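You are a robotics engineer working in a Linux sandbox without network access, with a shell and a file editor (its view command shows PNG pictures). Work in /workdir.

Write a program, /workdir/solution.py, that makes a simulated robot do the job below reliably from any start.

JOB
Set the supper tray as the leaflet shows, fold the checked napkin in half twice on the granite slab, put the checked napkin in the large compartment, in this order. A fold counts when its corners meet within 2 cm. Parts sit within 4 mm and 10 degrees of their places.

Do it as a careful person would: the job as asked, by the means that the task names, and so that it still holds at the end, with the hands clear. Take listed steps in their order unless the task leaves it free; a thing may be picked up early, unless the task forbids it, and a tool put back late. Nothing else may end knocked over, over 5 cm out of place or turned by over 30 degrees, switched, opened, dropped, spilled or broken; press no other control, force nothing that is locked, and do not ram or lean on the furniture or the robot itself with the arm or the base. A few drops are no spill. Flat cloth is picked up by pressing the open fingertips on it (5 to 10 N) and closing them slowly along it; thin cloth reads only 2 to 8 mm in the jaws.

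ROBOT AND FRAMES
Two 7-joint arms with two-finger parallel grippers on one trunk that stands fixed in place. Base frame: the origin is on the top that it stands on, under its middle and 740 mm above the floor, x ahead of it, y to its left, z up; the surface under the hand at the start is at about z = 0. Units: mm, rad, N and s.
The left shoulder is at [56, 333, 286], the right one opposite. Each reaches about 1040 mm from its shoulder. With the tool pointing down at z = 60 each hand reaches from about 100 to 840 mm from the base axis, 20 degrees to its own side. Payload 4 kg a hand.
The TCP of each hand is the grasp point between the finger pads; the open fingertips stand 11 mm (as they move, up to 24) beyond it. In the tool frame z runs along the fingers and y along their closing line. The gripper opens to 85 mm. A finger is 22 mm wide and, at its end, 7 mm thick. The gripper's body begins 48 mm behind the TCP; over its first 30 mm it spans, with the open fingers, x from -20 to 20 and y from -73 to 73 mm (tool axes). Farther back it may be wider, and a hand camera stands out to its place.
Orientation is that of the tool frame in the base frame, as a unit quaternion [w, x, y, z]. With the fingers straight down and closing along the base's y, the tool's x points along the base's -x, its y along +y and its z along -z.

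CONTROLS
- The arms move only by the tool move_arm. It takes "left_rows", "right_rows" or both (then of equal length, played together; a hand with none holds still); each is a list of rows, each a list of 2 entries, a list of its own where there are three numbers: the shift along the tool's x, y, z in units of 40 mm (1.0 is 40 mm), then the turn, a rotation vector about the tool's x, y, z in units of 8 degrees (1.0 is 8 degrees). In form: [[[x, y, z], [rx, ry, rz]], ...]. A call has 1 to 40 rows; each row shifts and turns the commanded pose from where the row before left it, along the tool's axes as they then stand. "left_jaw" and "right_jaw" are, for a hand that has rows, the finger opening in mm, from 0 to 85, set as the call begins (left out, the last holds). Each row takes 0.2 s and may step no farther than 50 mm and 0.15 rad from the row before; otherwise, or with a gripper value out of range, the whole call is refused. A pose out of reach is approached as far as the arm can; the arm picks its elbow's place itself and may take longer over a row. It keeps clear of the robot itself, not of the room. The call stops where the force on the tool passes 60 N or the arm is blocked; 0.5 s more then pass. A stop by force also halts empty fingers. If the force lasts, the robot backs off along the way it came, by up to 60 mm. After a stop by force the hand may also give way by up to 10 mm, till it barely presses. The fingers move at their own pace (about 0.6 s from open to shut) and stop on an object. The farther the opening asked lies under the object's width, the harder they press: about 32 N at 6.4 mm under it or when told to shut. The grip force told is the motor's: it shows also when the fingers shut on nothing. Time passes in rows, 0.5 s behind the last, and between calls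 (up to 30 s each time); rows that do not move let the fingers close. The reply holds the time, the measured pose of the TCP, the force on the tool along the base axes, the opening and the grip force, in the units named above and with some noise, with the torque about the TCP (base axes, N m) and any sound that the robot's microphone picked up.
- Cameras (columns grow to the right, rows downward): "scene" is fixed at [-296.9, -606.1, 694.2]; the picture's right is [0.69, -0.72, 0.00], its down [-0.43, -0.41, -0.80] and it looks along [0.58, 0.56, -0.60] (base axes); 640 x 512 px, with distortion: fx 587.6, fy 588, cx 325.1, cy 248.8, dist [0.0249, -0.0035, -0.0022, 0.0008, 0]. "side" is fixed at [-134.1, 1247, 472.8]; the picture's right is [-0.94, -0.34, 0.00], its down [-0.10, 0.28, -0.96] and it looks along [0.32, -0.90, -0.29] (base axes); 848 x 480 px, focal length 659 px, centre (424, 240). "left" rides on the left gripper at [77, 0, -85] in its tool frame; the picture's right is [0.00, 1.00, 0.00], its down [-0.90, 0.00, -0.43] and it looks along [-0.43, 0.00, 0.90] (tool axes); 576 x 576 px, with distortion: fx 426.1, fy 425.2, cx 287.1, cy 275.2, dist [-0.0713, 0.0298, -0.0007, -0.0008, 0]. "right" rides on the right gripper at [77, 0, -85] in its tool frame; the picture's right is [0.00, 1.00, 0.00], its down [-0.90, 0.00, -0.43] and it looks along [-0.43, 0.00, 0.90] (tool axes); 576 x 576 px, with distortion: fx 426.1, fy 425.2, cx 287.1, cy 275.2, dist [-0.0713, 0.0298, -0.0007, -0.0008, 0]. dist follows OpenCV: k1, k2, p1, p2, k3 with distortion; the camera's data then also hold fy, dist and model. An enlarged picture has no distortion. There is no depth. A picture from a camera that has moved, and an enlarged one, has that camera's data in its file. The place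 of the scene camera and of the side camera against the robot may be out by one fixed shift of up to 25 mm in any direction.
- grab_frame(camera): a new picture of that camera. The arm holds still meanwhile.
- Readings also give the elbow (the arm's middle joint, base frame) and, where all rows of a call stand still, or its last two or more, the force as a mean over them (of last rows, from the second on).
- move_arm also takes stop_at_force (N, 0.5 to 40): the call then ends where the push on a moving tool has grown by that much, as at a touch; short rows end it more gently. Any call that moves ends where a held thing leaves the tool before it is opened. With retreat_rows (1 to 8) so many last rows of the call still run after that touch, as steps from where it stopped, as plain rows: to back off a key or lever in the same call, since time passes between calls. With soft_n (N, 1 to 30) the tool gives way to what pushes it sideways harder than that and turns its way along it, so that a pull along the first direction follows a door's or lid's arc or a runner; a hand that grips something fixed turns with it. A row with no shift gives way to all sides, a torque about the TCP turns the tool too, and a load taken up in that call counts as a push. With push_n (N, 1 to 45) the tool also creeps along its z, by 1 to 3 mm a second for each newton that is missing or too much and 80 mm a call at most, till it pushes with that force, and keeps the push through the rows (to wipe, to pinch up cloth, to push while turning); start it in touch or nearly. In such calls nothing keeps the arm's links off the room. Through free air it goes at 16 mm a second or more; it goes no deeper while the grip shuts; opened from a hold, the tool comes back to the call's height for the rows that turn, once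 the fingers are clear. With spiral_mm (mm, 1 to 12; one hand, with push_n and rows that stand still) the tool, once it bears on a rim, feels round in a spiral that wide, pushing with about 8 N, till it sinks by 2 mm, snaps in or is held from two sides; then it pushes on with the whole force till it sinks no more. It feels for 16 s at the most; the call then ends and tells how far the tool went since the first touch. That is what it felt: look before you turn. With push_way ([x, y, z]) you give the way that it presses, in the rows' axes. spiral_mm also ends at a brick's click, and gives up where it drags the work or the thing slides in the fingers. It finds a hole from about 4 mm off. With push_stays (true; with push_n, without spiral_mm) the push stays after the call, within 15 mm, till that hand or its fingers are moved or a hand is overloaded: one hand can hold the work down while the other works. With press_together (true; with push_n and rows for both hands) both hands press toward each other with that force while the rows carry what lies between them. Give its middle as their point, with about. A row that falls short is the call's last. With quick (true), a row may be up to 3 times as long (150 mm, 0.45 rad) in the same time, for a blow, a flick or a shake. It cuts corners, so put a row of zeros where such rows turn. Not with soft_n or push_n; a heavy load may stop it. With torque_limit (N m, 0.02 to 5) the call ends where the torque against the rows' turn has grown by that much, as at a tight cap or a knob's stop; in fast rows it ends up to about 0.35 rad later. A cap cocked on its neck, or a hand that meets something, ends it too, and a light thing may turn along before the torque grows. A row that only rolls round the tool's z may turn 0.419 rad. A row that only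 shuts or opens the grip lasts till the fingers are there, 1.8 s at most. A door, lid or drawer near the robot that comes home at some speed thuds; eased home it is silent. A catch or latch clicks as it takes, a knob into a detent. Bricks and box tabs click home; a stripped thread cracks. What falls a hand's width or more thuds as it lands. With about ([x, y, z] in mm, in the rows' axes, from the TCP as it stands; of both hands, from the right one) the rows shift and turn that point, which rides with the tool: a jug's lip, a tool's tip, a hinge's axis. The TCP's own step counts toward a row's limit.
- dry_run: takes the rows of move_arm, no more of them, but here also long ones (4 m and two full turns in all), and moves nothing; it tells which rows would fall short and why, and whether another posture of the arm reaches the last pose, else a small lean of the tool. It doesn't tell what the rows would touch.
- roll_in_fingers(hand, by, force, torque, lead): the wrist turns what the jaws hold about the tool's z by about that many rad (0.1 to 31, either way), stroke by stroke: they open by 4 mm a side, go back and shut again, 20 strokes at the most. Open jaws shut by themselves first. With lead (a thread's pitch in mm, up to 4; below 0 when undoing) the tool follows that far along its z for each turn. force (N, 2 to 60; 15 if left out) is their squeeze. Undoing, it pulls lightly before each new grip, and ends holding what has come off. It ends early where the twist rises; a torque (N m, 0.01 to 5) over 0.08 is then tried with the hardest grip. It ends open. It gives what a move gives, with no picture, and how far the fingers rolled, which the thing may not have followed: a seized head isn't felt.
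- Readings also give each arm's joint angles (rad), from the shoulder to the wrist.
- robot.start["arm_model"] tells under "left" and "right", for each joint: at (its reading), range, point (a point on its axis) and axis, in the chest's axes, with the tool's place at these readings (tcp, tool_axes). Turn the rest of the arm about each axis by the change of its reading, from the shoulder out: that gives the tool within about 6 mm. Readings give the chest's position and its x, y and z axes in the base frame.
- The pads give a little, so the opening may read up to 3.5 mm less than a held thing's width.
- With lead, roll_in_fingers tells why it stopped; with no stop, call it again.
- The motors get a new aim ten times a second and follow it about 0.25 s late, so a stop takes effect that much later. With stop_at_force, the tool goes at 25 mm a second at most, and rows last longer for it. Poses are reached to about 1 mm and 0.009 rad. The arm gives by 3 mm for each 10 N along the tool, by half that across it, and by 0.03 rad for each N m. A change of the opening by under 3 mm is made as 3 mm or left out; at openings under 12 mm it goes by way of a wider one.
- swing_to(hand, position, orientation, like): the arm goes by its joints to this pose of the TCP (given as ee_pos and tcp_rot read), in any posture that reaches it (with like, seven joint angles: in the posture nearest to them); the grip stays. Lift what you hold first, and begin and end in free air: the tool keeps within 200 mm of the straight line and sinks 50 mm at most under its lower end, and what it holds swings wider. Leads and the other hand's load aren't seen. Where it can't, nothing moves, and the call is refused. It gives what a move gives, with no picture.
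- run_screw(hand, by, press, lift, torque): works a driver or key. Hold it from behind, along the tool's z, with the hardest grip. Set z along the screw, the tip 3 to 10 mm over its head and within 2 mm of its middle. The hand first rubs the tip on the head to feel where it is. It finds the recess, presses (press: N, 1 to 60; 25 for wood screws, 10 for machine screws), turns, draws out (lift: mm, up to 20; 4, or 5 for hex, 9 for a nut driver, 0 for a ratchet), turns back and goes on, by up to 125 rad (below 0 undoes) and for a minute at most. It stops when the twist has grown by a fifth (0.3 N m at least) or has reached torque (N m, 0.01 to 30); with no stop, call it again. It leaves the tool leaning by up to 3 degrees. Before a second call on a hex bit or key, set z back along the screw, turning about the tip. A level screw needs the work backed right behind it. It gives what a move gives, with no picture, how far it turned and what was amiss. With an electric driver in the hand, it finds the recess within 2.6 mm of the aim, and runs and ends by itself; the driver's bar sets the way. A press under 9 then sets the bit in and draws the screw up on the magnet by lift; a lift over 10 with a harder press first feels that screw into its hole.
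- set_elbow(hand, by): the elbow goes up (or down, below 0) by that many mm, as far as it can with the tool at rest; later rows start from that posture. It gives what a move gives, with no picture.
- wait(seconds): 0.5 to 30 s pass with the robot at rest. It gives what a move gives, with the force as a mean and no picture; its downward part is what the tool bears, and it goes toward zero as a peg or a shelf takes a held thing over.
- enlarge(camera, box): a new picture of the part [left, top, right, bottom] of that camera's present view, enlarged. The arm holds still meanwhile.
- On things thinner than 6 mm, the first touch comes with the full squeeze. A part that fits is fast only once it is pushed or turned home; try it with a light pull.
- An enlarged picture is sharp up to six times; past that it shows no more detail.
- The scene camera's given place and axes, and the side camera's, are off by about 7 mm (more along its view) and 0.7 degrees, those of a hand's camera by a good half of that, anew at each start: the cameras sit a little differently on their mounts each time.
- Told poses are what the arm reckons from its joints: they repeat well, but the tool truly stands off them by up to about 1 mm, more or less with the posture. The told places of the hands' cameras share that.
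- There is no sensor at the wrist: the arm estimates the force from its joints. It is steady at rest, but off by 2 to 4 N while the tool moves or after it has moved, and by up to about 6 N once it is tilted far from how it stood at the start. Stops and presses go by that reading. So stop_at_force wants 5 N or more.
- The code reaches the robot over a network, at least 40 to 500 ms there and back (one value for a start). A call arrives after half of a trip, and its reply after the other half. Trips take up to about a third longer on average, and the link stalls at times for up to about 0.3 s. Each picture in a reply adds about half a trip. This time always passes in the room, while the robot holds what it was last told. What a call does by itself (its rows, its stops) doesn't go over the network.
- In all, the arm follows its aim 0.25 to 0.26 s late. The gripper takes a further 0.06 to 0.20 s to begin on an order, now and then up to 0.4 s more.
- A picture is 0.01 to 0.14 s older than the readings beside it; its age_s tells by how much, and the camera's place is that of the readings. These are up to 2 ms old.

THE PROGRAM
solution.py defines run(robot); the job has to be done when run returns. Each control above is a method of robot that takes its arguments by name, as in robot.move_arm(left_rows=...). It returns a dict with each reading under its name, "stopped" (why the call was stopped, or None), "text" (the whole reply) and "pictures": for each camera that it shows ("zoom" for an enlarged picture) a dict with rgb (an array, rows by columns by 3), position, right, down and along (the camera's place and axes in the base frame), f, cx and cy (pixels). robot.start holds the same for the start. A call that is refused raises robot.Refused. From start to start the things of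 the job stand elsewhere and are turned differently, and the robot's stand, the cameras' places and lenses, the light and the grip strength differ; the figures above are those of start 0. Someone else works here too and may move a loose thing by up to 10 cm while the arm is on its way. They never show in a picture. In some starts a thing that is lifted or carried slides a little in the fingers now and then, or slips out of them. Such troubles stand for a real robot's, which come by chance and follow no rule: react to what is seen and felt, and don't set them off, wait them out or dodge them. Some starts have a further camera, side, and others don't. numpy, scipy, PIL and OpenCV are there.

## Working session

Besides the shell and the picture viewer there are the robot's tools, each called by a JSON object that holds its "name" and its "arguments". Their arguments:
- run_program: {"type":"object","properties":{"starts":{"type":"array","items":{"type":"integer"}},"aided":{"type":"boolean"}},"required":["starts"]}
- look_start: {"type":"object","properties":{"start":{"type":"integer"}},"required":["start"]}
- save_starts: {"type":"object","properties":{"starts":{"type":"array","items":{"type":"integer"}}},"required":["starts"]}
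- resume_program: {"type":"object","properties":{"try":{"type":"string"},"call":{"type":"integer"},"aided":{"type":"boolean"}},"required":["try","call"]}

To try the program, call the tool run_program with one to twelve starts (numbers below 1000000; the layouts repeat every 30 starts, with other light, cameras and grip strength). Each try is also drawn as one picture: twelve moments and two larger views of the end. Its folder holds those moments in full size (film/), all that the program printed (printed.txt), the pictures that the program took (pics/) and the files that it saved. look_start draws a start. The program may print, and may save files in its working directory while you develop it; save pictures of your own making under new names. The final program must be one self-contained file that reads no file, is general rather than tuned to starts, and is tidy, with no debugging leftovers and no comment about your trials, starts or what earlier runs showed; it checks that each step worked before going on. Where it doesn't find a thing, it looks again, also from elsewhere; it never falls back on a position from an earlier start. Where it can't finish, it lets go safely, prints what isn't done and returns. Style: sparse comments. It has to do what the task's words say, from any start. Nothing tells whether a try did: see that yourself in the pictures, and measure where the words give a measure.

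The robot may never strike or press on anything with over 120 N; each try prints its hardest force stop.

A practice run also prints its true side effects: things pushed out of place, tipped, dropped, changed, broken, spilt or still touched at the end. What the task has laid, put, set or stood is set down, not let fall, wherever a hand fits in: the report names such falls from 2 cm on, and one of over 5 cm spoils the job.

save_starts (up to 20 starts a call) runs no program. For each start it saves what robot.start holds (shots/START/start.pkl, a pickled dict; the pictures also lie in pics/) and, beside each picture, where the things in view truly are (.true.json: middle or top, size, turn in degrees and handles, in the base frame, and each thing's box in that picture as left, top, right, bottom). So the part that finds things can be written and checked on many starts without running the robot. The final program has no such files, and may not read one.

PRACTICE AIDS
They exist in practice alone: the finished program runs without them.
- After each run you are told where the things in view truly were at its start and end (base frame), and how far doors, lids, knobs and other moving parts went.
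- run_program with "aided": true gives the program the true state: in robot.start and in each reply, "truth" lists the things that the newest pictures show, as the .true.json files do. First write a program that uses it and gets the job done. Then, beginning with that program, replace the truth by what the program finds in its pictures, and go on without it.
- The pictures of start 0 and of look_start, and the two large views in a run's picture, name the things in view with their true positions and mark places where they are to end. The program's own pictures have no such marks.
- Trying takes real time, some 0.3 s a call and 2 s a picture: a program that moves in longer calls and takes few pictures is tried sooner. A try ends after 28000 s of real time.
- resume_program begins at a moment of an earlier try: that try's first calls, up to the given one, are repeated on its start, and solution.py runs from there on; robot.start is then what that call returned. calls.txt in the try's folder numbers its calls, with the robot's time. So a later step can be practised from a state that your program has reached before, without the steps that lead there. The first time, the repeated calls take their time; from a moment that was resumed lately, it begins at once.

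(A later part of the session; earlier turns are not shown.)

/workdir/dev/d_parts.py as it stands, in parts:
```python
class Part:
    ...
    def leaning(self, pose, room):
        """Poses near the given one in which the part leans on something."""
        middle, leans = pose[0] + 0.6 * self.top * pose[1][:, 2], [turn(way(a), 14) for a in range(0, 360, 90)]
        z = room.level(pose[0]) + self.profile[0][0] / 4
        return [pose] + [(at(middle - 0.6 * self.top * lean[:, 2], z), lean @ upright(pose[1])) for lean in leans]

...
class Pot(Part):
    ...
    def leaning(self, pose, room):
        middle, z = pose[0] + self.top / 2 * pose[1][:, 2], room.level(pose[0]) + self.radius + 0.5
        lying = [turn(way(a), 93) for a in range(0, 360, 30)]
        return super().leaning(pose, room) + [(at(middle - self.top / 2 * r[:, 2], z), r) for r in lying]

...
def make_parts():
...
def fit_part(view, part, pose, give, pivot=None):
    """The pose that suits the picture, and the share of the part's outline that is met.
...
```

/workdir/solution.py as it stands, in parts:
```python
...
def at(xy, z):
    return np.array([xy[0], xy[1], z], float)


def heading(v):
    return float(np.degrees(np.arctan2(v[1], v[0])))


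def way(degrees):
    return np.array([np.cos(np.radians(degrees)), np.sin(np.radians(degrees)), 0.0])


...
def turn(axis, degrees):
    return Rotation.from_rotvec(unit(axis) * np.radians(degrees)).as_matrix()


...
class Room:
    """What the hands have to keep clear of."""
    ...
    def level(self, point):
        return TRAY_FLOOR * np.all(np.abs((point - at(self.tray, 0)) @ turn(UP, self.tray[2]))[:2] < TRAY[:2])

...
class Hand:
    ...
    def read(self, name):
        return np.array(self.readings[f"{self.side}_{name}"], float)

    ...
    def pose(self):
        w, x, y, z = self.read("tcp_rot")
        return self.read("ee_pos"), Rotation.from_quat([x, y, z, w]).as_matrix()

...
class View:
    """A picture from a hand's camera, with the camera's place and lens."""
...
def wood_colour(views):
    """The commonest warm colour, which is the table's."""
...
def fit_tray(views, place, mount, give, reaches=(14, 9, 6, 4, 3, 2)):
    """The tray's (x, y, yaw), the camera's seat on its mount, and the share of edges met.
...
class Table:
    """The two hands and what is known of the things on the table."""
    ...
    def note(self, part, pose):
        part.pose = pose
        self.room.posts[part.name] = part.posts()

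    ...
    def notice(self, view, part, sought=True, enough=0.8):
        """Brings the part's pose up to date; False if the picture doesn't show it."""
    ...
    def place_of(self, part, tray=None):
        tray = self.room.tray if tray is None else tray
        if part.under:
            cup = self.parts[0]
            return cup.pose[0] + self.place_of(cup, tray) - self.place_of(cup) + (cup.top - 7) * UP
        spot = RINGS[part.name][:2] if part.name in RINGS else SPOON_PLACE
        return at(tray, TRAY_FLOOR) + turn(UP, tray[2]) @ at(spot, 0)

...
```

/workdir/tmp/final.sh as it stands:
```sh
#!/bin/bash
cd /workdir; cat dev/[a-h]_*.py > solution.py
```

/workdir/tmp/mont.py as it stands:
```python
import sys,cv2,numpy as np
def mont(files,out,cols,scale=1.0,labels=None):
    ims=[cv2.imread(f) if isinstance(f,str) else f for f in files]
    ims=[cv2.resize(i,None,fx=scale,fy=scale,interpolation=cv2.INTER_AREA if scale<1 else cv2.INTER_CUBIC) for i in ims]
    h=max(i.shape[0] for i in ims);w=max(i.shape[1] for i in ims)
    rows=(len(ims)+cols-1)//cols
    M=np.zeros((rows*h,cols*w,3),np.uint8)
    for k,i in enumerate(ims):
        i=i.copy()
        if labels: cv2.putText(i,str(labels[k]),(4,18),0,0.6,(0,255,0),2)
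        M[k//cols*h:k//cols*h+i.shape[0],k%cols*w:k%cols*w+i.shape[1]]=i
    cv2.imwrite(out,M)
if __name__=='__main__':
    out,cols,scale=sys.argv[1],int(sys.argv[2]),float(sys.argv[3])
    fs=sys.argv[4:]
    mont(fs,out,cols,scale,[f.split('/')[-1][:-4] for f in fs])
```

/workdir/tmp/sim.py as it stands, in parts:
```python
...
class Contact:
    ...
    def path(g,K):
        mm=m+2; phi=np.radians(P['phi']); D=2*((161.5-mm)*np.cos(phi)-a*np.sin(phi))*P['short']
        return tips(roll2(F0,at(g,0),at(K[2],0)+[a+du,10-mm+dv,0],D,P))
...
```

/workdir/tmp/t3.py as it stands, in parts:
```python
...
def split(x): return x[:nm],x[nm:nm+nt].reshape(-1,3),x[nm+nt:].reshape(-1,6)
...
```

```bash
cd /workdir/tmp && cat > pr.py <<'E'
import sys,glob,os,cv2
from mont import mont
d=glob.glob('/workdir/runs/%s_start%s'%(sys.argv[1],sys.argv[2]))[0]; a,b=int(sys.argv[3]),int(sys.argv[4])
P=[p for p in sorted(glob.glob(d+'/pics/*.png'),key=lambda p:int(p.split('/')[-1].split('_')[0])) if a<=int(p.split('/')[-1].split('_')[0])<=b]
mont([cv2.resize(cv2.convertScaleAbs(cv2.imread(p),alpha=1.2),(300,300),interpolation=cv2.INTER_AREA) for p in P],'/workdir/tmp/m1.png',6,1,[os.path.basename(p)[:-4] for p in P])
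print(len(P))
E
python pr.py 078 101117 85 400; cat ../dev/f_table.py
```

```text
44


class Table:
    """The two hands and what is known of the things on the table."""

    def __init__(self, robot):
        self.room, readings = Room(), dict(robot.start)
        self.hands = [Hand(robot, readings, self.room, side) for side in ("left", "right")]
        self.parts = make_parts()

    def nearest(self, point):
        return sorted(self.hands, key=lambda hand: norm((hand.chain.base - point)[:2]))

    def use(self, hand):
        """Parks the other hand; at first use, learns from the tray how the camera sits."""
        for other in self.hands:
            if other is not hand:
                other.park()
        if self.room.tray is None or hand.calibrated:
            return []
        middle = at(self.room.tray, 12)
        yaws = heading(hand.chain.base - middle) + np.arange(-40, 41, 20)
        views = [hand.look_at(middle, distance, yaws + turned, raise_by=6)
                 for turned, distance in ((-90, 440), (0, 320), (90, 440))]
        place, mount, share = fit_tray([self.bare(view) for view in views], self.room.tray, hand.mount,
                                       (10, 10, 1.5, *MOUNT_GIVE))
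        if share < 0.7:
            raise Trouble("the tray doesn't show where it was seen")
        self.note_tray(place)
        hand.mount, hand.calibrated = mount, True
        return views

    def hand_for(self, point):
        """The tray's hand, unless the point is too far for it."""
        hand = self.hands[0] if norm(point - self.hands[0].chain.base) < 700 else self.nearest(point)[0]
        self.use(hand)
        return hand

    def bare(self, view):
        """The view without the parts on the tray."""
        view = copy(view)
        view.free = view.free.copy()
        for part in self.parts:
            if part.pose and self.room.level(part.pose[0]):
                view.hide(part.body())
        return view

    def overview(self, offset=0):
        views = []
        for hand in self.hands:
            for other in self.hands:
                if other is not hand:
                    other.park()
            for bearing in offset + np.array([-55, 0, 55]):
                with suppress(Trouble):
                    target = at(hand.chain.base + 370 * way(bearing), 0)
                    views.append(hand.look_at(target, 620, [bearing + 180], raise_by=6))
            if hand.wood is None and any(view.hand is hand for view in views):
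                hand.wood = wood_colour([view for view in views if view.hand is hand])
        return views

    def survey(self, offset):
        """Finds the tray, the leaflets, the napkin and the parts from high above."""
        room = self.room
        room.posts["unseen"] = [((400, 0), 2000, 280)]
        views = self.overview(offset)
        del room.posts["unseen"]
        fits = [fit_tray([min(views, key=lambda view: norm(view.position - at(guess, 0)))], guess, np.zeros(6),
                         (10, 10, 2)) for guess in spot_tray(views)[:3]]
        room.tray = max(fits, key=lambda fit: fit[2])[0]
        room.leaflets, room.slab = spot_leaflets(views, room.tray), spot_napkin(views)
        if room.slab is None or not room.leaflets:
            raise Trouble("the napkin or the leaflet wasn't found")
        self.hands = self.nearest(room.on_tray((0, 100)))
        views += self.use(self.hands[0])
        for view in views:
            view.seat(view.hand.mount)
        room.leaflets = spot_leaflets([view for view in views if view.hand.calibrated], room.tray, room.leaflets)
        for part in self.parts:
            self.search(part, views)
        room.clutter = spot_clutter(views, room)

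    def get_bearings(self):
        for offset in (0, 20):
            with suppress(Trouble):
                return self.survey(offset)
        self.survey(-20)

    def note(self, part, pose):
        part.pose = pose
        self.room.posts[part.name] = part.posts()

    def note_tray(self, place):
        for part in self.parts:
            if part.placed:
                self.note(part, (part.pose[0] + self.place_of(part, place) - self.place_of(part), part.pose[1]))
        self.room.tray = place

    def search(self, part, views, fallen=False):
        pose, share = find_part(views, part, self.room, None, fallen)
        if share < 0.5:
            raise Trouble(f"the {part.name} wasn't found")
        self.note(part, pose)

    def notice(self, view, part, sought=True, enough=0.8):
        """Brings the part's pose up to date; False if the picture doesn't show it."""
        if not sought and view.sample(part.body()[None], view.free).mean() < 0.9:
            return False
        fits = [fit_part(view, part, part.pose, (4, 4, 0, 0, 0, 3))]
        if fits[0][1] < enough:
            fits.append(find_part([view], part, self.room, part.pose[0], sought))
            fits.append(fit_leaning(view, part, fits[0][0], self.room) if sought else (None, 0.0))
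        pose, share = max(fits, key=lambda fit: fit[1])
        if share < (0.55 if sought else 0.7):
            return False
        self.note(part, part.turned(view, pose))
        return True

    def look_for(self, part):
        """Looks at the part from above, and farther round if it has gone."""
        for distance in (330, 480, None, 330):
            if distance is None:
                self.search(part, self.overview(12), fallen=True)
                continue
            view = self.hand_for(part.pose[0]).look_at(part.pose[0], distance)
            for other in self.parts:
                if other is not part and not other.placed:
                    self.notice(view, other, sought=False)
            if self.notice(view, part):
                return
        raise Trouble(f"the {part.name} wasn't found")

    def see_tray(self, view, span):
        """The tray's place as a near picture shows it, looked for within `span` of the last."""
        view, last = self.bare(view), self.room.tray
        fits = [fit_tray([view], last + [x, y, 0], view.hand.mount, (2, 2, 0.4), (5, 3, 2))
                for x, y in product(np.linspace(-span, span, 2 + span // 3), repeat=2)]
        place, _, share = max(fits, key=lambda fit: fit[2] - 0.02 * norm(fit[0] - last))
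        if share < 0.7 and span > 5:
            fits = [fit_tray([view], guess, view.hand.mount, (10, 10, 2)) for guess in spot_tray([view])[:3]]
            place, _, share = max(fits + [(place, None, share + 0.1)], key=lambda fit: fit[2])
        return place if share > 0.55 else last

    def find_tray(self, hand):
        self.note_tray(self.see_tray(hand.look_at(at(self.room.tray, 12), 400), 14))

    def place_of(self, part, tray=None):
        tray = self.room.tray if tray is None else tray
        if part.under:
            cup = self.parts[0]
            return cup.pose[0] + self.place_of(cup, tray) - self.place_of(cup) + (cup.top - 7) * UP
        spot = RINGS[part.name][:2] if part.name in RINGS else SPOON_PLACE
        return at(tray, TRAY_FLOOR) + turn(UP, tray[2]) @ at(spot, 0)

    def free_spots(self, part):
        """The roomiest bare spots of the table between the two arms."""
        spots = grid(at((320, 0), 12), 0, (130, 250), 10)
        room = self.room.distance(spots, (part.name, "table")) * (np.abs(spots - self.room.slab).max(axis=-1) > 260)
        return [at(spots[i], 0) for i in peaks(np.minimum(room, 150) - part.radius - 15, 3, 9)]

    def goals(self, part):
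        """The part's place, then free spots to put it down and take it anew from."""
        if not part.lies:
            yield (self.place_of(part), turn(UP, self.room.tray[2])), part.period or 30
        middle, trial = self.room.on_tray(COMPARTMENT, TRAY_FLOOR), copy(part)
        for spot in [middle] + self.free_spots(part):
            if part.lies or norm(spot - part.pose[0]) > 60:
                yield (spot, np.eye(3)), 30
        for yaw in range(0, 360 * part.lies, 30):
            trial.pose = middle + (part.radius + 1) * UP, turn(UP, yaw) @ part.pose[1]
            if plan_move(self.hands, trial, (middle, np.eye(3)), 30, ()):
                yield trial.pose, 360

    def loosen(self, spoon):
        """Draws the spoon away from a wall that leaves no room for a finger; False if there is no such wall."""
        p, r = spoon.pose
        handle, shift = p + np.outer([-30, 0, 22], r[:, 0]), 13 * unit(np.cross(UP, r[:, 0]))
        here, left, right = (self.room.over_tray(handle + k * shift - 6 * UP).mean() for k in (0, 1, -1))
        if here > 19 or max(left, right) < here + 7:
            return False
        hand, shift = self.hand_for(p), shift * np.sign(left - right)
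        hand.drag(p + 0.3 * shift + 12 * UP, shift, [r[:, 0]], jaw=14, spare=("tray", spoon.name))
        self.note(spoon, (p + shift, r))
        return True

    def take(self, move):
        """Grips the part as planned; False if it has moved or the fingers missed it."""
        hand, part = move.hand, move.part
        hand.travel(move.poses(), jaw=move.opening)
        for _ in range(3):
            before = part.pose
            if not self.notice(hand.picture(), part, enough=0.6) or part.moved(move.start) > 9:
                return False
            if part.moved(before) < 2.5:
                break
        hover, grasp = move.poses()[:2]
        hand.move([hover])
        if not hand.move([grasp], step=5, stop_at_force=8):
            pose, share = fit_part(hand.picture(), part, part.pose, (4, 4, 0, 0, 0, 2))
            if share > 0.4 and norm(pose[0] - part.pose[0]) < 5:
                hand.stay(jaw=0)
                if abs(hand.gap - part.width) < 4.5:
                    return True
                hand.stay(jaw=move.opening)
        hand.move([hover], step=20)
        return False

    def put(self, move):
        """Carries the part to its goal and sets it down; False if it slipped out."""
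        hand, part = move.hand, move.part
        stop = hand.move(move.poses()[2:-1], step=20)
        part.pose = compose(hand.pose, move.hold)
        if hand.gap < part.width - 4.5:
            self.note(part, (at(part.pose[0], self.room.level(part.pose[0])), upright(part.pose[1])))
            hand.back_off(move.opening, 70)
            self.find_tray(hand)
            return False
        goal = at(part.pose[0], move.goal[0][2] if part.lies else self.room.level(part.pose[0])), part.pose[1]
        if not stop:
            view = hand.picture()
            give = (4, 1.5, 1.5 if isinstance(part, Spoon) else 4, 1, 3 if isinstance(part, Cup) else 1.5, 1)
            pose, share = fit_part(view, part, part.pose, give, hand.pose)
            if share > 0.4:
                part.pose, move.hold = pose, compose(inverse(hand.pose), pose)
            shift = self.place_of(part, self.see_tray(view, 3)) - self.place_of(part)
            goal = move.goal[0] + shift + part.bias, move.goal[1]
        seat = move.tool_at(goal)
        if not stop:
            hand.move([raised(seat, 15)], step=10, settle=1)
        hand.move([raised(seat, -5)], step=2, stop_at_force=6)
        if hand.pose[0][2] - seat[0][2] > 4.5 and not stop and not isinstance(part, Spoon):
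            hand.stay(3, push_n=8, spiral_mm=3, push_way=(hand.pose[1].T @ -UP).tolist())
        self.note(part, goal)
        hand.back_off(part.width + 16, part.top - part.tips + 28)
        return norm(goal[0] - self.place_of(part)) < 15

    def sits(self, hand, part, slack=1.0):
        """Whether the part is seen in its place. Nothing guides the spoon, so its aim is corrected."""
        loose = isinstance(part, Spoon)
        view = hand.look_at((2 * self.place_of(part) + at(self.room.tray, 0)) / 3, 320)
        self.note_tray(self.see_tray(view, 10))
        pose, share = fit_part(view, part, (self.place_of(part), part.pose[1]), (4, 4, 0, 0, 0, 3))
        if share < 0.6:
            return False
        self.note(part, part.turned(view, pose))
        off = pose[0] - self.place_of(part)
        twist = (heading(part.pose[1][:, 0]) - self.room.tray[2] + 60) % 120 - 60 if part.period else 0
        if loose and 2.2 < norm(off) < 6:
            part.bias = part.bias - 0.6 * off
        return norm(off) < slack * (2.2 if loose else 2.8) and abs(twist) < slack * 6.5

    def set_part(self, part):
        shunned, why = [], f"the {part.name} doesn't sit in its place"
        for _ in range(10):
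            try:
                self.look_for(part)
                with suppress(Trouble):
                    if isinstance(part, Spoon) and self.loosen(part):
                        self.look_for(part)
                moves = (plan_move(self.hands, part, *goal, shunned) for goal in self.goals(part))
                move = next(filter(None, moves), None)
                if move is None:
                    raise Trouble(f"no way to take the {part.name} to its place")
                self.use(move.hand)
                shunned.append((move.hand, move.tool_at(part.pose)[1]))
                if self.take(move):
                    shunned.pop()
                    part.placed = self.put(move) and self.sits(move.hand, part)
                elif part.moved(move.start) > 20:
                    shunned.pop()
            except Trouble as trouble:
                why = trouble
            if part.placed:
                return
        raise Trouble(why)

    def check(self):
        """Sets again what the later parts have disturbed; the cover stands for the cup."""
        self.use(self.hands[0])
        for part in self.parts[1:-1]:
            part.placed = self.sits(self.hands[0], part, slack=1.4)
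            if not part.placed:
                self.set_part(part)
```

View /workdir/tmp/m1.png

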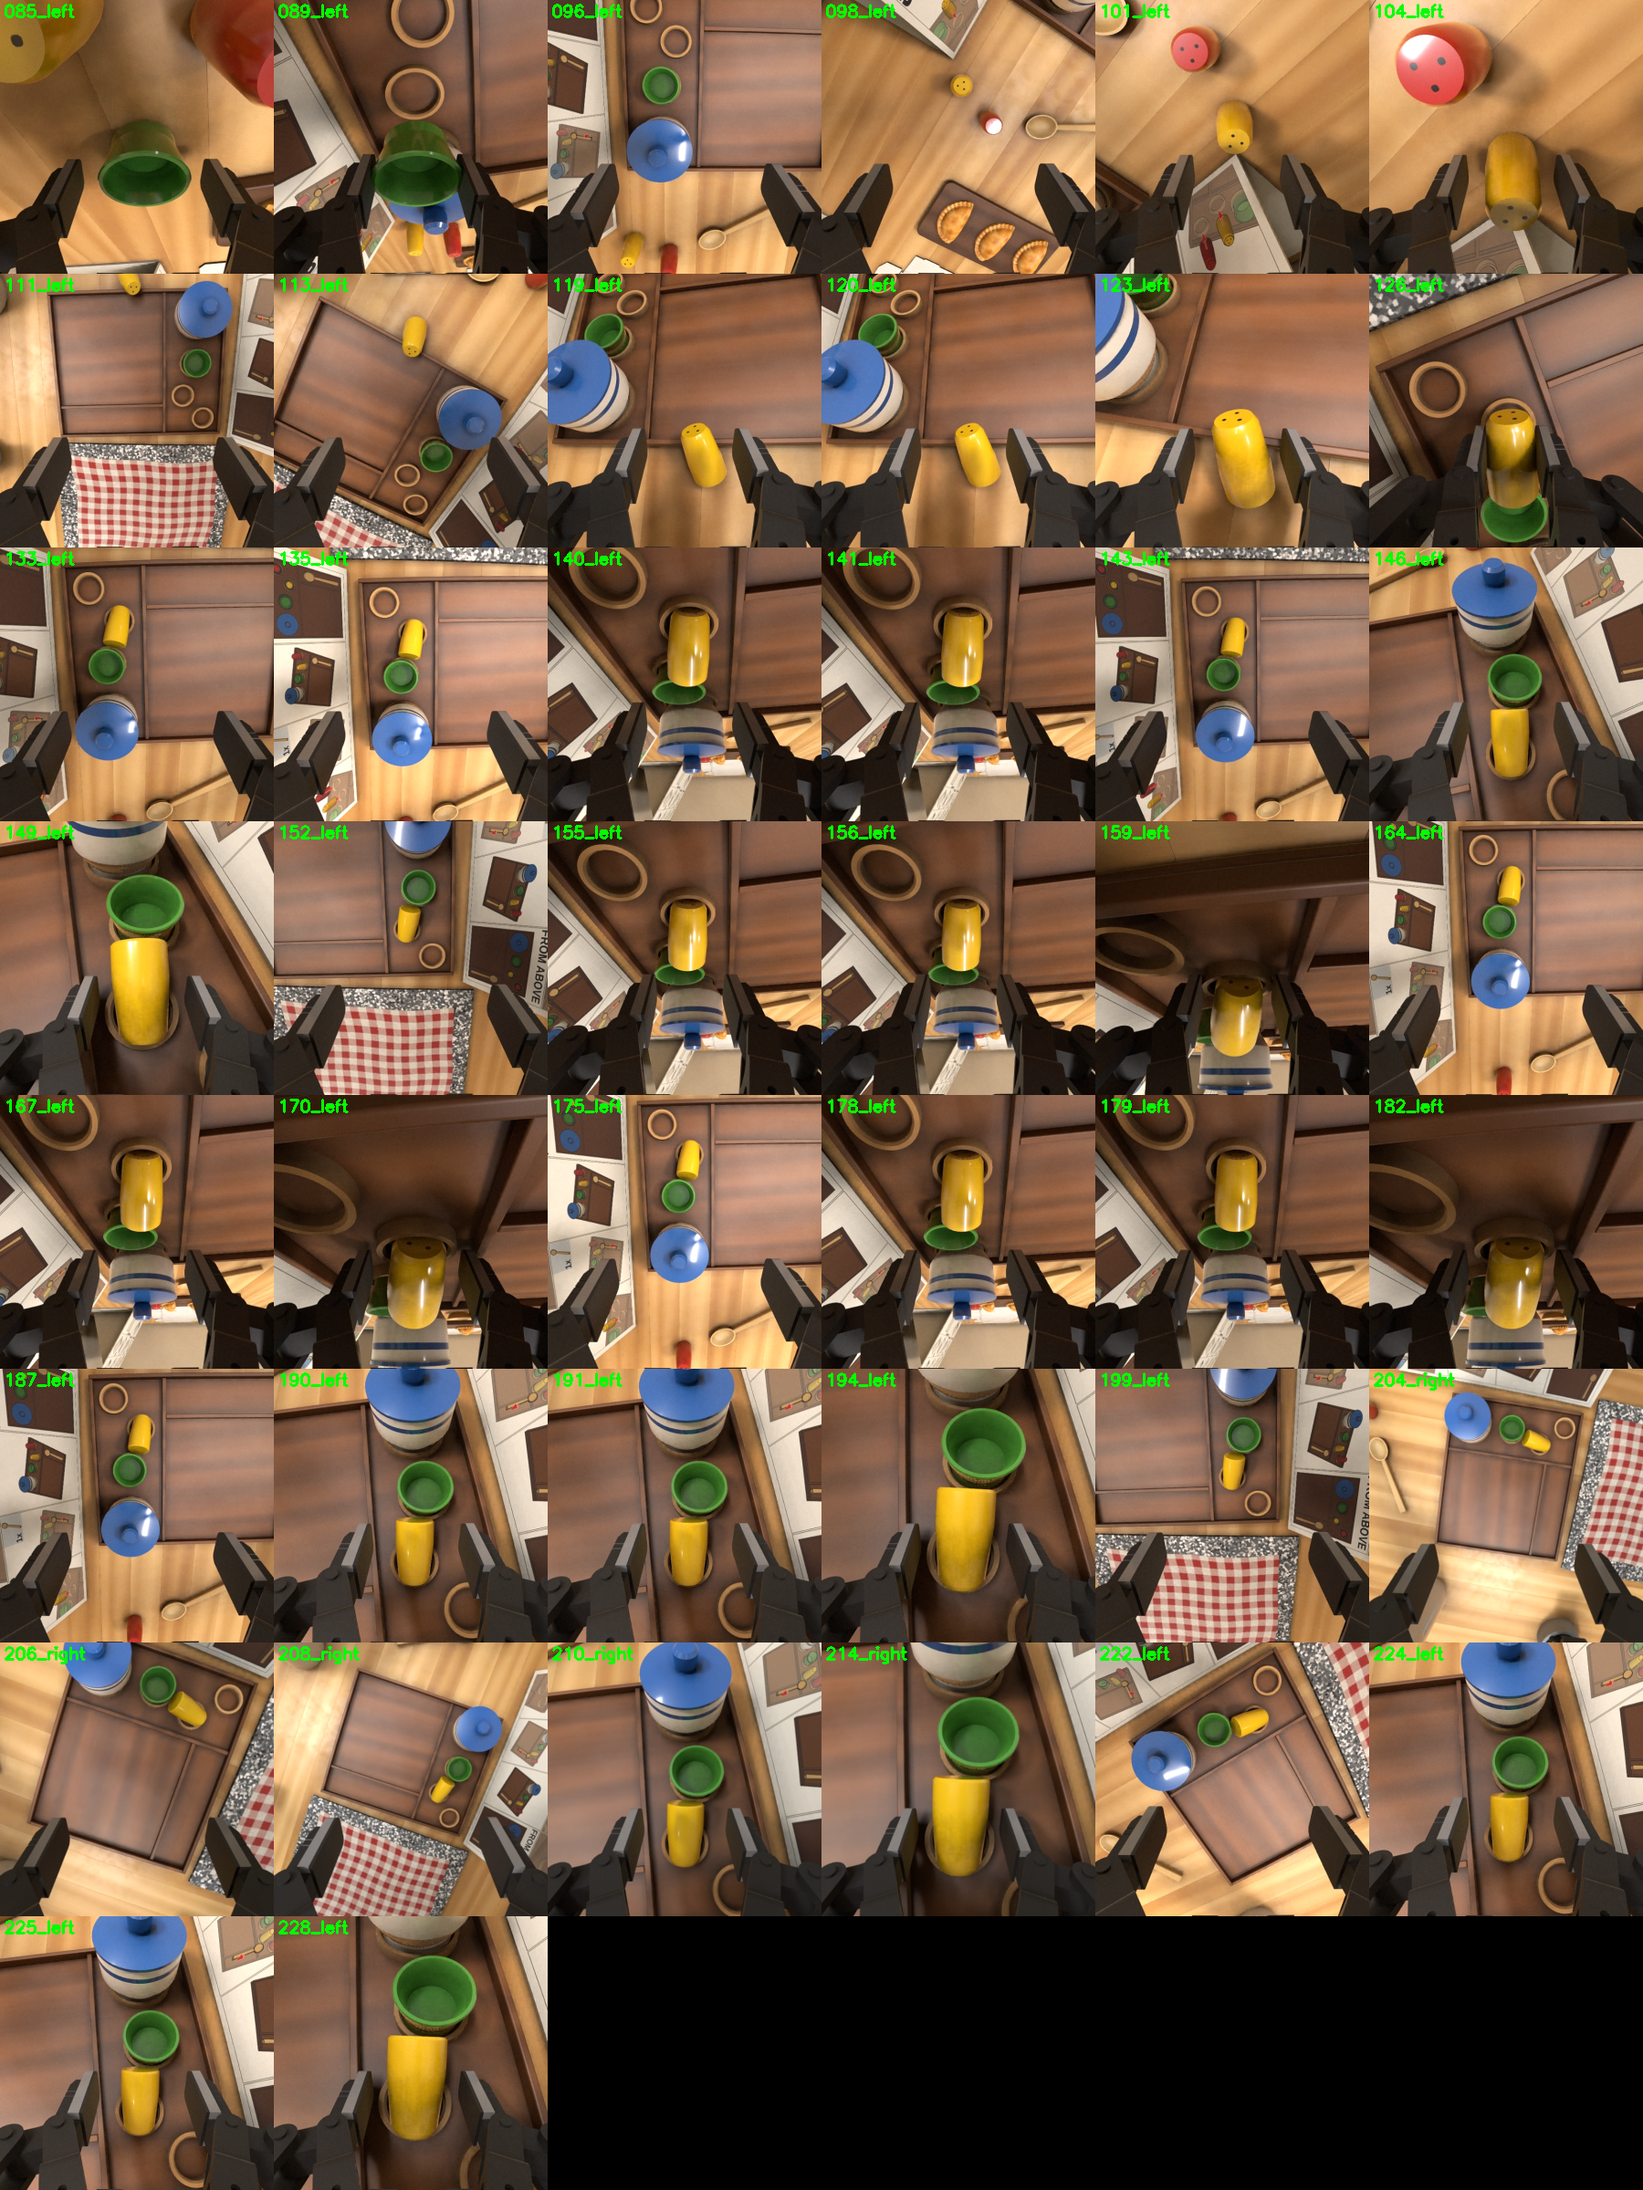

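```bash
cd /workdir && cat dev/d_parts.py
```

```text
class Part:
    """A round part. Its pose is the middle of its foot and its turn."""

    period, under, pitches = None, (), (0, 15, 30)

    def __init__(self, name, profile, grip, spots, tint, shades=None):
        """grip: the fingertips' height and the width between them.
        spots: how far ahead of, beside and above that it may be taken, and the opening to come with.
        tint: the mix of colours in which it stands out; shades: the bounds of its two hues."""
        self.name, self.profile, self.tint, self.shades = name, profile, np.float32(tint), shades
        (self.tips, self.width), self.spots = grip, spots
        self.radius, self.top = np.max(profile, axis=0)
        self.shape = np.array([r * way(a) + z * UP for r, z in profile for a in range(0, 360, 10)])
        self.pose, self.placed, self.bias = None, False, np.zeros(3)

    @property
    def lies(self):
        return self.pose[1][2, 2] < 0.5

    def body(self, pose=None):
        p, r = pose or self.pose
        return p + self.shape @ r.T

    def posts(self):
        if self.lies:
            return [(self.body().mean(axis=0), 0.6 * self.top, self.pose[0][2] + self.radius)]
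        return [(self.pose[0], max(r0, r1), self.pose[0][2] + z)
                for (r0, _), (r1, z) in zip(self.profile, self.profile[1:])]

    def moved(self, before):
        """How far its foot or its top has moved."""
        return max(norm(self.pose[0] - before[0] + z * (self.pose[1] - before[1])[:, 2]) for z in (0, self.top))

    def leaning(self, pose, room):
        """Poses near the given one in which the part leans on something."""
        middle, leans = pose[0] + 0.6 * self.top * pose[1][:, 2], [turn(way(a), 14) for a in range(0, 360, 90)]
        z = room.level(pose[0]) + self.profile[0][0] / 4
        return [pose] + [(at(middle - 0.6 * self.top * lean[:, 2], z), lean @ upright(pose[1])) for lean in leans]

    def grip_yaws(self):
        return heading(self.pose[1][:, 2]) + np.array([0, 180]) if self.lies else range(0, 360, 15)

    def edges(self, view, pose):
        """Points of the part that show as its outline, and the outward normals in the picture."""
        pixels = view.project(self.body(pose))
        hull = cv2.convexHull(pixels.astype(np.float32), returnPoints=False)[:, 0]
        hull = np.append(hull, hull[0])
        run = np.append(0, np.cumsum(np.linalg.norm(np.diff(pixels[hull], axis=0), axis=1)))
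        points = np.stack([np.interp(np.arange(100) / 100 * run[-1], run, c) for c in self.shape[hull].T], axis=1)
        pixels = view.project(pose[0] + points @ pose[1].T)
        along = np.roll(pixels, -1, axis=0) - np.roll(pixels, 1, axis=0)
        return points, along[:, ::-1] * [1, -1] / np.maximum(np.linalg.norm(along, axis=1), 1e-6)[:, None]

    def turned(self, view, pose):
        """The pose, with a turn about the part's axis where marks show it."""
        return pose

    def guesses(self, view, centre, half, level):
        """Poses at which a patch of its colour and size shows."""
        points = grid(at(centre, level + 0.6 * self.top), 0, half, 3)
        rgb, free = view.sample(points, view.balanced(1.0)) + 0.01, view.sample(points, view.free) > 0
        (a, b), (a0, a1, b0, b1) = hues(rgb), self.shades
        votes = np.float32((a > a0) & (a < a1) & (b > b0) & (b < b1) & (rgb.max(axis=-1) > 0.35) & free)
        away = np.linalg.norm(grid(np.zeros(3), 0, 75, 3), axis=-1) - self.radius
        inside, around = away < -2, np.abs(away - 24) < 8
        score = cv2.filter2D(votes, -1, inside / inside.sum() - 1.5 * around / around.sum()) - 0.25
        return [(at(points[i], level), np.eye(3)) for i in peaks(score, 3, 15)]


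class Cup(Part):
    """The soup cup; it is held by its wall and seen by its light rim."""

    pitches = (0, 15, 30, 42)

    def edges(self, view, pose):
        out = np.array([way(a) for a in range(0, 360, 6)])
        points = np.vstack([40.7 * out, 37.8 * out]) + self.top * UP
        return points, view.across(pose[0] + points @ pose[1].T, np.vstack([out, -out]) @ pose[1].T, pose[1][:, 2])[1]


class Cover(Part):
    under = ("cup",)


class Pot(Part):
    """A salt or pepper pot; its x runs toward one of its three holes."""

    def leaning(self, pose, room):
        middle, z = pose[0] + self.top / 2 * pose[1][:, 2], room.level(pose[0]) + self.radius + 0.5
        lying = [turn(way(a), 93) for a in range(0, 360, 30)]
        return super().leaning(pose, room) + [(at(middle - self.top / 2 * r[:, 2], z), r) for r in lying]

    def turned(self, view, pose):
        if pose[1][2, 2] < 0.9:
            return pose
        top = pose[0] + self.top * pose[1][:, 2]
        light = np.log(view.sample(grid(top, 0, 11, 0.25), view.colours()[..., 0]) + 1)
        dark = ndimage.gaussian_filter(light, 9) - ndimage.gaussian_filter(light, 2.5)
        scores = []
        for yaw in range(120):
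            holes = [np.rint(44 + 22 * way(yaw + a)).astype(int) for a in (0, 120, 240)]
            three = np.array([dark[i - 9:i + 10, j - 9:j + 10] for i, j, _ in holes])
            scores.append(np.max(three.min(axis=0) + three.mean(axis=0)))
        if max(scores) < 0.12:
            return pose
        self.period = 120
        return pose[0], turn(pose[1][:, 2], (np.argmax(scores) - heading(pose[1][:, 0]) + 60) % 120 - 60) @ pose[1]


class Spoon(Part):
    """The spoon; its x runs toward the bowl."""

    period, pitches = 360, (0, 15, 30, 40)

    def __init__(self):
        spots = [(0, 0, 0, 22), (22, 0, 0, 20), (-30, 0, 0, 23)]
        super().__init__("spoon", [(8, 0), (8, 12)], (2, 11.5), spots, (0, 0.35, 0.65))
        hollow = [[62.3 + 23.3 * c, 17.3 * s, 12, *-unit([c / 26, s / 20, 0])]
                  for c, s, _ in map(way, range(0, 360, 12))]
        bowl = [[62.3 + 26.2 * c, 20 * s, 12, *unit([c / 26, s / 20, 0])] for c, s, _ in map(way, range(-156, 157, 12))]
        sides = [[x, s * np.interp(x, [-86, 34], [7.1, 4.55]), 11, 0, s, 0] for s in (1, -1) for x in range(-82, 31, 4)]
        end = [[-85.3, y, 11, -1, 0, 0] for y in (-4, -2, 0, 2, 4)]
        self.outline, self.normals = np.hsplit(np.array(hollow + bowl + sides + end), 2)
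        self.shape = np.vstack([self.outline[30::2], self.outline[30::2] * [1, 1, 0]])

    def posts(self):
        p, r = self.pose
        return [(p + x * r[:, 0], 26 if x > 50 else 12, p[2] + 13) for x in (60, 20, -5, -30, -55, -78)]

    def moved(self, before):
        return max(norm(self.pose[0] - before[0] + x * (self.pose[1] - before[1])[:, 0]) for x in (-55, 55))

    def leaning(self, pose, room):
        return [pose] + [(at(pose[0], z), upright(pose[1]) @ turn([0, 1, 0], a))
                         for z, a in ((18, 0), (10, 9), (10, -9))]

    def grip_yaws(self):
        return heading(self.pose[1][:, 0]) + np.array([0, 180])

    def edges(self, view, pose):
        return self.outline, view.across(pose[0] + self.outline @ pose[1].T, self.normals @ pose[1].T, pose[1][:, 2])[1]

    def guesses(self, view, centre, half, level):
        """Poses at which a dark oval shows with a light handle leading to it."""
        points = grid(at(centre, level + 11), 0, half, 1.5)
        rgb, free = view.sample(points, view.balanced(0.7)) + 0.01, view.sample(points, view.free)
        wooden = cv2.dilate(np.uint8(np.hypot(*hues(rgb)) < 0.25), disc(1)) * cv2.erode(free, disc(1))
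        slope = np.stack(np.gradient(np.log(rgb @ self.tint)), axis=-1)
        slope *= (wooden / (np.linalg.norm(slope, axis=-1) + 0.04))[..., None]
        outline, handle = (self.outline - [62.3, 0, 0]) / 1.5, self.outline[:, 0] < 34
        padded, ovals = np.pad(slope, ((20, 20), (20, 20), (0, 0))), np.zeros(free.shape)
        for r in (turn(UP, yaw) for yaw in range(0, 180, 15)):
            cells, normals = np.rint(outline[:30] @ r.T).astype(int) + 20, np.float32(self.normals[:30] @ r.T)
            falls = [padded[i:i + len(free), j:j + len(free)] @ -n[:2] for (i, j, _), n in zip(cells, normals)]
            ovals = np.maximum(ovals, np.mean(falls, axis=0))
        turns, found = np.array([turn(UP, yaw).T for yaw in range(360)]), []
        for i, j in peaks(ovals, 8, 12):
            cells = np.float32(outline @ turns + [i, j, 0])
            falls = -np.sum(cv2.remap(slope, cells[..., 1], cells[..., 0], cv2.INTER_LINEAR)
                            * (self.normals @ turns)[..., :2], axis=-1)
            sides = falls[:, handle].mean(axis=1)
            r = turns[np.argmax(sides)].T
            found.append((sides.max() + ovals[i, j], at(points[i, j] - 62.3 * r[:, 0], level), r))
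        return [f[1:] for f in sorted(found, key=lambda f: -f[0])[:2] if f[0] > 0.55]


def make_parts():
    pot = [(16.4, 1.4), (15.9, 19), (13.4, 49), (11.2, 54)], (15, 31), [(0, 0, 0, 54), (0, 0, 18, 42)]
    return [Cup("cup", [(30.7, 0), (30.7, 9), (41, 27), (41, 68)], (42, 4), [(0, 39, 0, 30), (0, -39, 0, 30)],
                (0, 0, 0.7), (-0.42, -0.08, -0.55, -0.17)),
            Cover("cover", [(36, 0), (42, 8), (42, 11), (11, 18), (11, 34)], (20, 21), [(0, 0, 0, 44)],
                  (-1.3, 0, 1), (-9, -0.4, -9, -0.55)),
            Part("dish", [(19.8, 0), (23, 16), (26, 32)], (15, 51), [(0, 0, 0, 72)],
                 (-1, 1.3, -0.3), (-9, -0.35, -0.15, 9)),
            Pot("salt", *pot, (0.5, 0.5, -1), (-0.25, 0.25, 0.5, 9)),
            Pot("pepper", *pot, (1, -1.1, 0), (0.5, 9, -9, 9)), Spoon()]


def fit_part(view, part, pose, give, pivot=None):
    """The pose that suits the picture, and the share of the part's outline that is met.
    give: how far it may be off, in shifts (mm) and turns (degrees) of the pivot's frame."""
    image, give = view.balanced() @ part.tint, np.array(give, float)
    pivot = pivot or (pose[0], np.eye(3))
    held, scale = compose(inverse(pivot), pose), view.focal[0] / norm(pose[0] - view.position)

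    def placed(x):
        change = give[:3] * x[:3], Rotation.from_rotvec(np.radians(give[3:] * x[3:])).as_matrix()
        return compose(compose(pivot, change), held)

    def shown(x, points):
        p, r = placed(x)
        return view.project(p + points @ r.T)

    points, across = part.edges(view, pose)
    counts = np.where(give[:3] > 1, np.clip(give[:3] * scale, 2, 20), 0).astype(int)
    shifts = np.array(list(product(*(np.arange(-n, n + 1) * 2.5 / max(n, 1) for n in counts))))
    world = pose[0] + points @ pose[1].T + (shifts * give[:3] @ pivot[1].T)[:, None]
    soft = cv2.GaussianBlur(image, (0, 0), 0.6 + 0.35 * scale)
    slope = np.stack(np.gradient(soft)[::-1], axis=-1) * view.free[..., None]
    slope /= np.linalg.norm(slope, axis=-1, keepdims=True) + 0.012
    score = np.clip(-np.sum(view.sample(world, slope) * across, axis=-1), 0, None) ** 2
    x = np.append(shifts[np.argmax(score.mean(axis=1) * (1 - 0.015 * np.sum(shifts ** 2, axis=1)))], np.zeros(3))

    for reach in np.array([2.5, 1.6, 1.0, 1.0]) * (1 + 0.7 * scale):
        points, across = part.edges(view, placed(x))
        pixels, steep = find_edges(view, image, shown(x, points), across, reach)
        use = steep > max(0.01, 0.15 * np.percentile(steep, 85))
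        for _ in range(4):
            here = shown(x, points)
            miss = np.sum((here - pixels) * across, axis=1) / (0.7 + 0.5 * scale)
            jac = np.array([np.sum((shown(x + d, points) - here) * across, axis=1) for d in 0.01 * np.eye(6)])
            jac *= 100 / (0.7 + 0.5 * scale)
            weight = use / (1 + 3 * miss ** 2)
            x = x - np.linalg.solve(jac * weight @ jac.T + np.eye(6), jac @ (weight * miss) + x)
    return placed(x), float(np.sum(use & (np.abs(miss) < 1.1)) / max(np.sum(steep != 0), 0.45 * len(points)))


def fit_leaning(view, part, pose, room):
    """The best fit of a part that doesn't stand straight, rated a little lower."""
    fits = [fit_part(view, part, guess, (4, 4, 3, 7, 7, 8) if guess[1][2, 2] > 0.5 else (5, 5, 0, 0, 0, 10))
            for guess in part.leaning(pose, room)]
    fits = [fit for fit in fits if fit[0][1][2, 2] < 0.5 or room.uneven(part.body(fit[0]))]
    pose, share = max(fits + [(None, 0.0)], key=lambda fit: fit[1])
    return pose, share - 0.15


def find_part(views, part, room, near=None, fallen=False):
    """The best fit of the part anywhere in the views, or round a point."""
    fits = [(None, 0.0)]
    for view in views:
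        centre, half = (view.locate(view.centre, 0), 420) if near is None else (near, 210)
        for p, r in part.guesses(view, centre, half, 0):
            if room.distance(at(p, 30), room.posts) > 0 and np.abs(p - room.slab).max() > SLAB - 10:
                fits.append(fit_part(view, part, (at(p, room.level(p)), r), (5, 5, 0, 0, 0, 3)))
                if fallen and fits[-1][1] < 0.8:
                    fits.append(fit_leaning(view, part, (at(p, room.level(p)), r), room))
    return max(fits, key=lambda fit: fit[1])
```

```bash
cd /workdir/tmp && python - <<'E'
import cv2
from mont import mont
d='/workdir/runs/078_start101117/pics/'
B={'111':(275,30),'113':(296,130),'119':(325,380),'123':(310,390),'126':(295,350),'135':(290,195),'140':(290,210),'146':(290,410)}
ims=[]
for k,(x,y) in B.items():
    im=cv2.copyMakeBorder(cv2.imread(d+k+'_left.png'),130,130,130,130,0); h=65 if k in('111','113','135') else 130
    ims.append(cv2.resize(im[y+130-h:y+130+h,x+130-h:x+130+h],(300,300),interpolation=cv2.INTER_CUBIC))
mont(ims,'m1.png',4,1,list(B))
E
for k in 113 119 123 126; do cut -c1-150 ../runs/078_start101117/pics/${k}_left.json; echo; done
```

```text
{"position": [357.7, 312.8, 335.7], "right": [0.8694, 0.494, -0.0055], "down": [0.4843, -0.8499, 0.2073], "along": [0.0977, -0.1829, -0.9783], "f": 42

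{"position": [321.4, 351.9, 224.0], "right": [-0.9844, -0.0414, -0.1706], "down": [0.0122, 0.9533, -0.3019], "along": [0.1752, -0.2993, -0.9379], "f":

{"position": [322.8, 342.6, 157.3], "right": [-0.9667, -0.194, -0.1669], "down": [-0.137, 0.9432, -0.3026], "along": [0.2161, -0.2697, -0.9384], "f": 

{"position": [428.4, 88.6, 174.5], "right": [-0.9408, 0.3391, 0.0009], "down": [0.3333, 0.924, 0.1872], "along": [0.0627, 0.1764, -0.9823], "f": 426.1
```

View /workdir/tmp/m1.png

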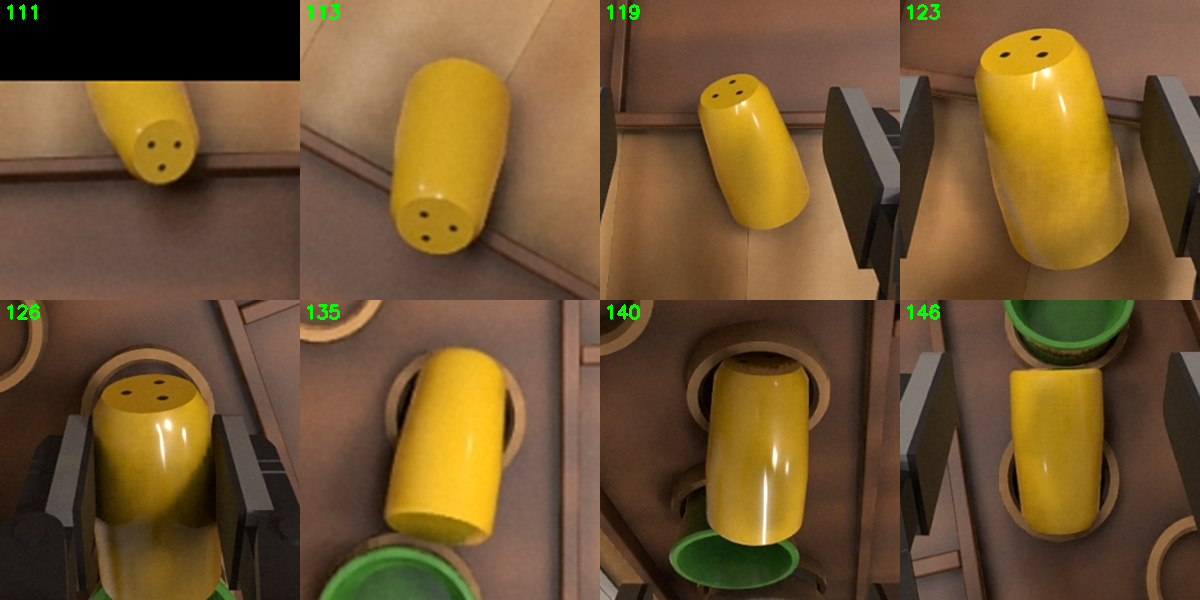

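```bash
cd /workdir && python - <<'E'
p='dev/d_parts.py'
s=open(p).read()
old='''        middle, z = pose[0] + self.top / 2 * pose[1][:, 2], room.level(pose[0]) + self.radius + 0.5
        lying = [turn(way(a), 93) for a in range(0, 360, 30)]
        return super().leaning(pose, room) + [(at(middle - self.top / 2 * r[:, 2], z), r) for r in lying]
'''
new='''        middle, level = pose[0] + self.top / 2 * pose[1][:, 2], room.level(pose[0])
        tipped = [(level + (self.radius + 0.5) * way(lean)[1], turn(way(a), lean))
                  for lean, a in product((45, 93), range(0, 360, 30))]
        return super().leaning(pose, room) + [(at(middle - self.top / 2 * r[:, 2], z), r) for z, r in tipped]
'''
assert old in s
open(p,'w').write(s.replace(old,new))
E
bash tmp/final.sh; grep -n "def uneven" -A8 solution.py; grep -n "def upright" -A6 solution.py; grep -n "def over_tray" -A16 solution.py
cat > tmp/lean.py <<'E'
import sys,glob,json,cv2,numpy as np,importlib.util,types,time
def load(p):
    spec=importlib.util.spec_from_file_location('S',p); S=importlib.util.module_from_spec(spec); spec.loader.exec_module(S); return S
d='/workdir/runs/078_start101117/pics/'
for name in ('/workdir/old/v78/solution.py','/workdir/solution.py'):
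    S=load(name); hand=types.SimpleNamespace(mount=np.zeros(6),gap=85,wood=np.ones(3))
    def V(k,gap=85):
        c=json.load(open(d+k+'_left.json')); c['rgb']=cv2.imread(d+k+'_left.png')[...,::-1]; hand.gap=gap; return S.View(c,hand)
    hand.wood=S.wood_colour([V('098')])
    T=S.Table.__new__(S.Table); T.room=room=S.Room(); T.parts=S.make_parts(); room.tray=np.array([357,201,-1.]); room.slab=np.array([371,-169,8.]); room.leaflets=[]
    place,hand.mount,sh=S.fit_tray([V('111'),V('096'),V('113')],room.tray,np.zeros(6),(10,10,1.5,*S.MOUNT_GIVE)); room.tray=place
    salt=T.parts[3]; T.note(salt,(np.array([350,320,0.]),np.eye(3))); print(place.round(1),round(sh,2))
    for k,g,e in (('113',85,.8),('119',54,.6),('120',54,.6),('135',85,.8),('140',42,.6),('143',85,.8),('146',42,.6)):
        if k=='135': T.note(salt,(T.place_of(salt),np.eye(3)))
        t=time.time(); v=V(k,g); ok=T.notice(v,salt,enough=e); p,r=salt.pose
        print(k,ok,'foot',p.round(),'mid',(p+27*r[:,2]).round(),'lean %.0f toward %.0f'%(np.degrees(np.arccos(r[2,2])),S.heading(r[:,2])),'share %.2f'%S.fit_part(v,salt,salt.pose,(1.1,1.1,0,0,0,1))[1],'%.1fs'%(time.time()-t))
E
python tmp/lean.py
```

```text
162:    def uneven(self, points):
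163-        """Whether a wall or a ring lies under any of the points."""
164-        flat = points * [1, 1, 0]
165-        rings = [np.linalg.norm(flat - self.on_tray(ring), axis=1) - ring[2] for ring in RINGS.values()]
166-        return np.min([self.over_tray(flat), *rings]) < 3
167-
168-    def distance(self, points, spare=()):
169-        x, y, z = points[..., 0], points[..., 1], points[..., 2]
170-        found = [np.maximum(np.hypot(x - place[0], y - place[1]) - radius, z - top)
72:def upright(r):
73-    """The same turn about the vertical, without its lean."""
74-    return turn(np.cross(r[:, 2], UP), np.degrees(np.arccos(min(r[2, 2], 1.0)))) @ r
75-
76-
77-def compose(a, b):
78-    return a[0] + a[1] @ b[0], a[1] @ b[1]
155:    def over_tray(self, points):
156-        """The distance to the tray's walls."""
157-        local = (points - at(self.tray, 0)) @ turn(UP, self.tray[2])
158-        aside = np.min([np.maximum(np.abs(local[..., 0] - x) - a, np.abs(local[..., 1] - y) - b)
159-                        for x, y, a, b in WALLS], axis=0)
160-        return np.maximum(aside, local[..., 2] - TRAY[2])
161-
162-    def uneven(self, points):
163-        """Whether a wall or a ring lies under any of the points."""
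164-        flat = points * [1, 1, 0]
165-        rings = [np.linalg.norm(flat - self.on_tray(ring), axis=1) - ring[2] for ring in RINGS.values()]
166-        return np.min([self.over_tray(flat), *rings]) < 3
167-
168-    def distance(self, points, spare=()):
169-        x, y, z = points[..., 0], points[..., 1], points[..., 2]
170-        found = [np.maximum(np.hypot(x - place[0], y - place[1]) - radius, z - top)
171-                 for name, posts in self.posts.items() if name not in spare for place, radius, top in posts]
[357.7 198.   -0. ] 0.44
113 True foot [343. 330.  11.] mid [339. 344.  34.] lean 32 toward 109 share 0.87 1.0s
119 True foot [346. 329.  11.] mid [340. 342.  34.] lean 32 toward 116 share 0.66 0.1s
120 True foot [346. 329.  11.] mid [340. 342.  34.] lean 32 toward 116 share 0.67 0.1s
135 True foot [453. 167.  23.] mid [449. 141.  21.] lean 93 toward -98 share 0.73 2.0s
140 True foot [451. 170.  23.] mid [448. 143.  21.] lean 93 toward -96 share 0.66 0.1s
143 True foot [453. 167.  23.] mid [449. 141.  21.] lean 93 toward -98 share 0.72 2.1s
146 True foot [451. 174.  23.] mid [448. 147.  21.] lean 93 toward -96 share 0.72 0.1s
[357.7 198.   -0. ] 0.44
113 True foot [332. 362.  11.] mid [338. 343.  28.] lean 49 toward -72 share 1.00 1.9s
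119 True foot [336. 356.  11.] mid [342. 337.  28.] lean 49 toward -71 share 1.00 0.1s
120 True foot [336. 356.  11.] mid [342. 337.  28.] lean 49 toward -71 share 1.00 0.1s
135 True foot [452. 161.  18.] mid [449. 140.  35.] lean 50 toward -100 share 0.83 3.6s
140 True foot [447. 132.  10.] mid [447. 127.  36.] lean 9 toward -88 share 0.61 5.3s
143 True foot [452. 161.  17.] mid [449. 140.  34.] lean 51 toward -100 share 0.83 2.9s
146 True foot [450. 165.  17.] mid [447. 145.  34.] lean 51 toward -99 share 0.61 0.1s
```

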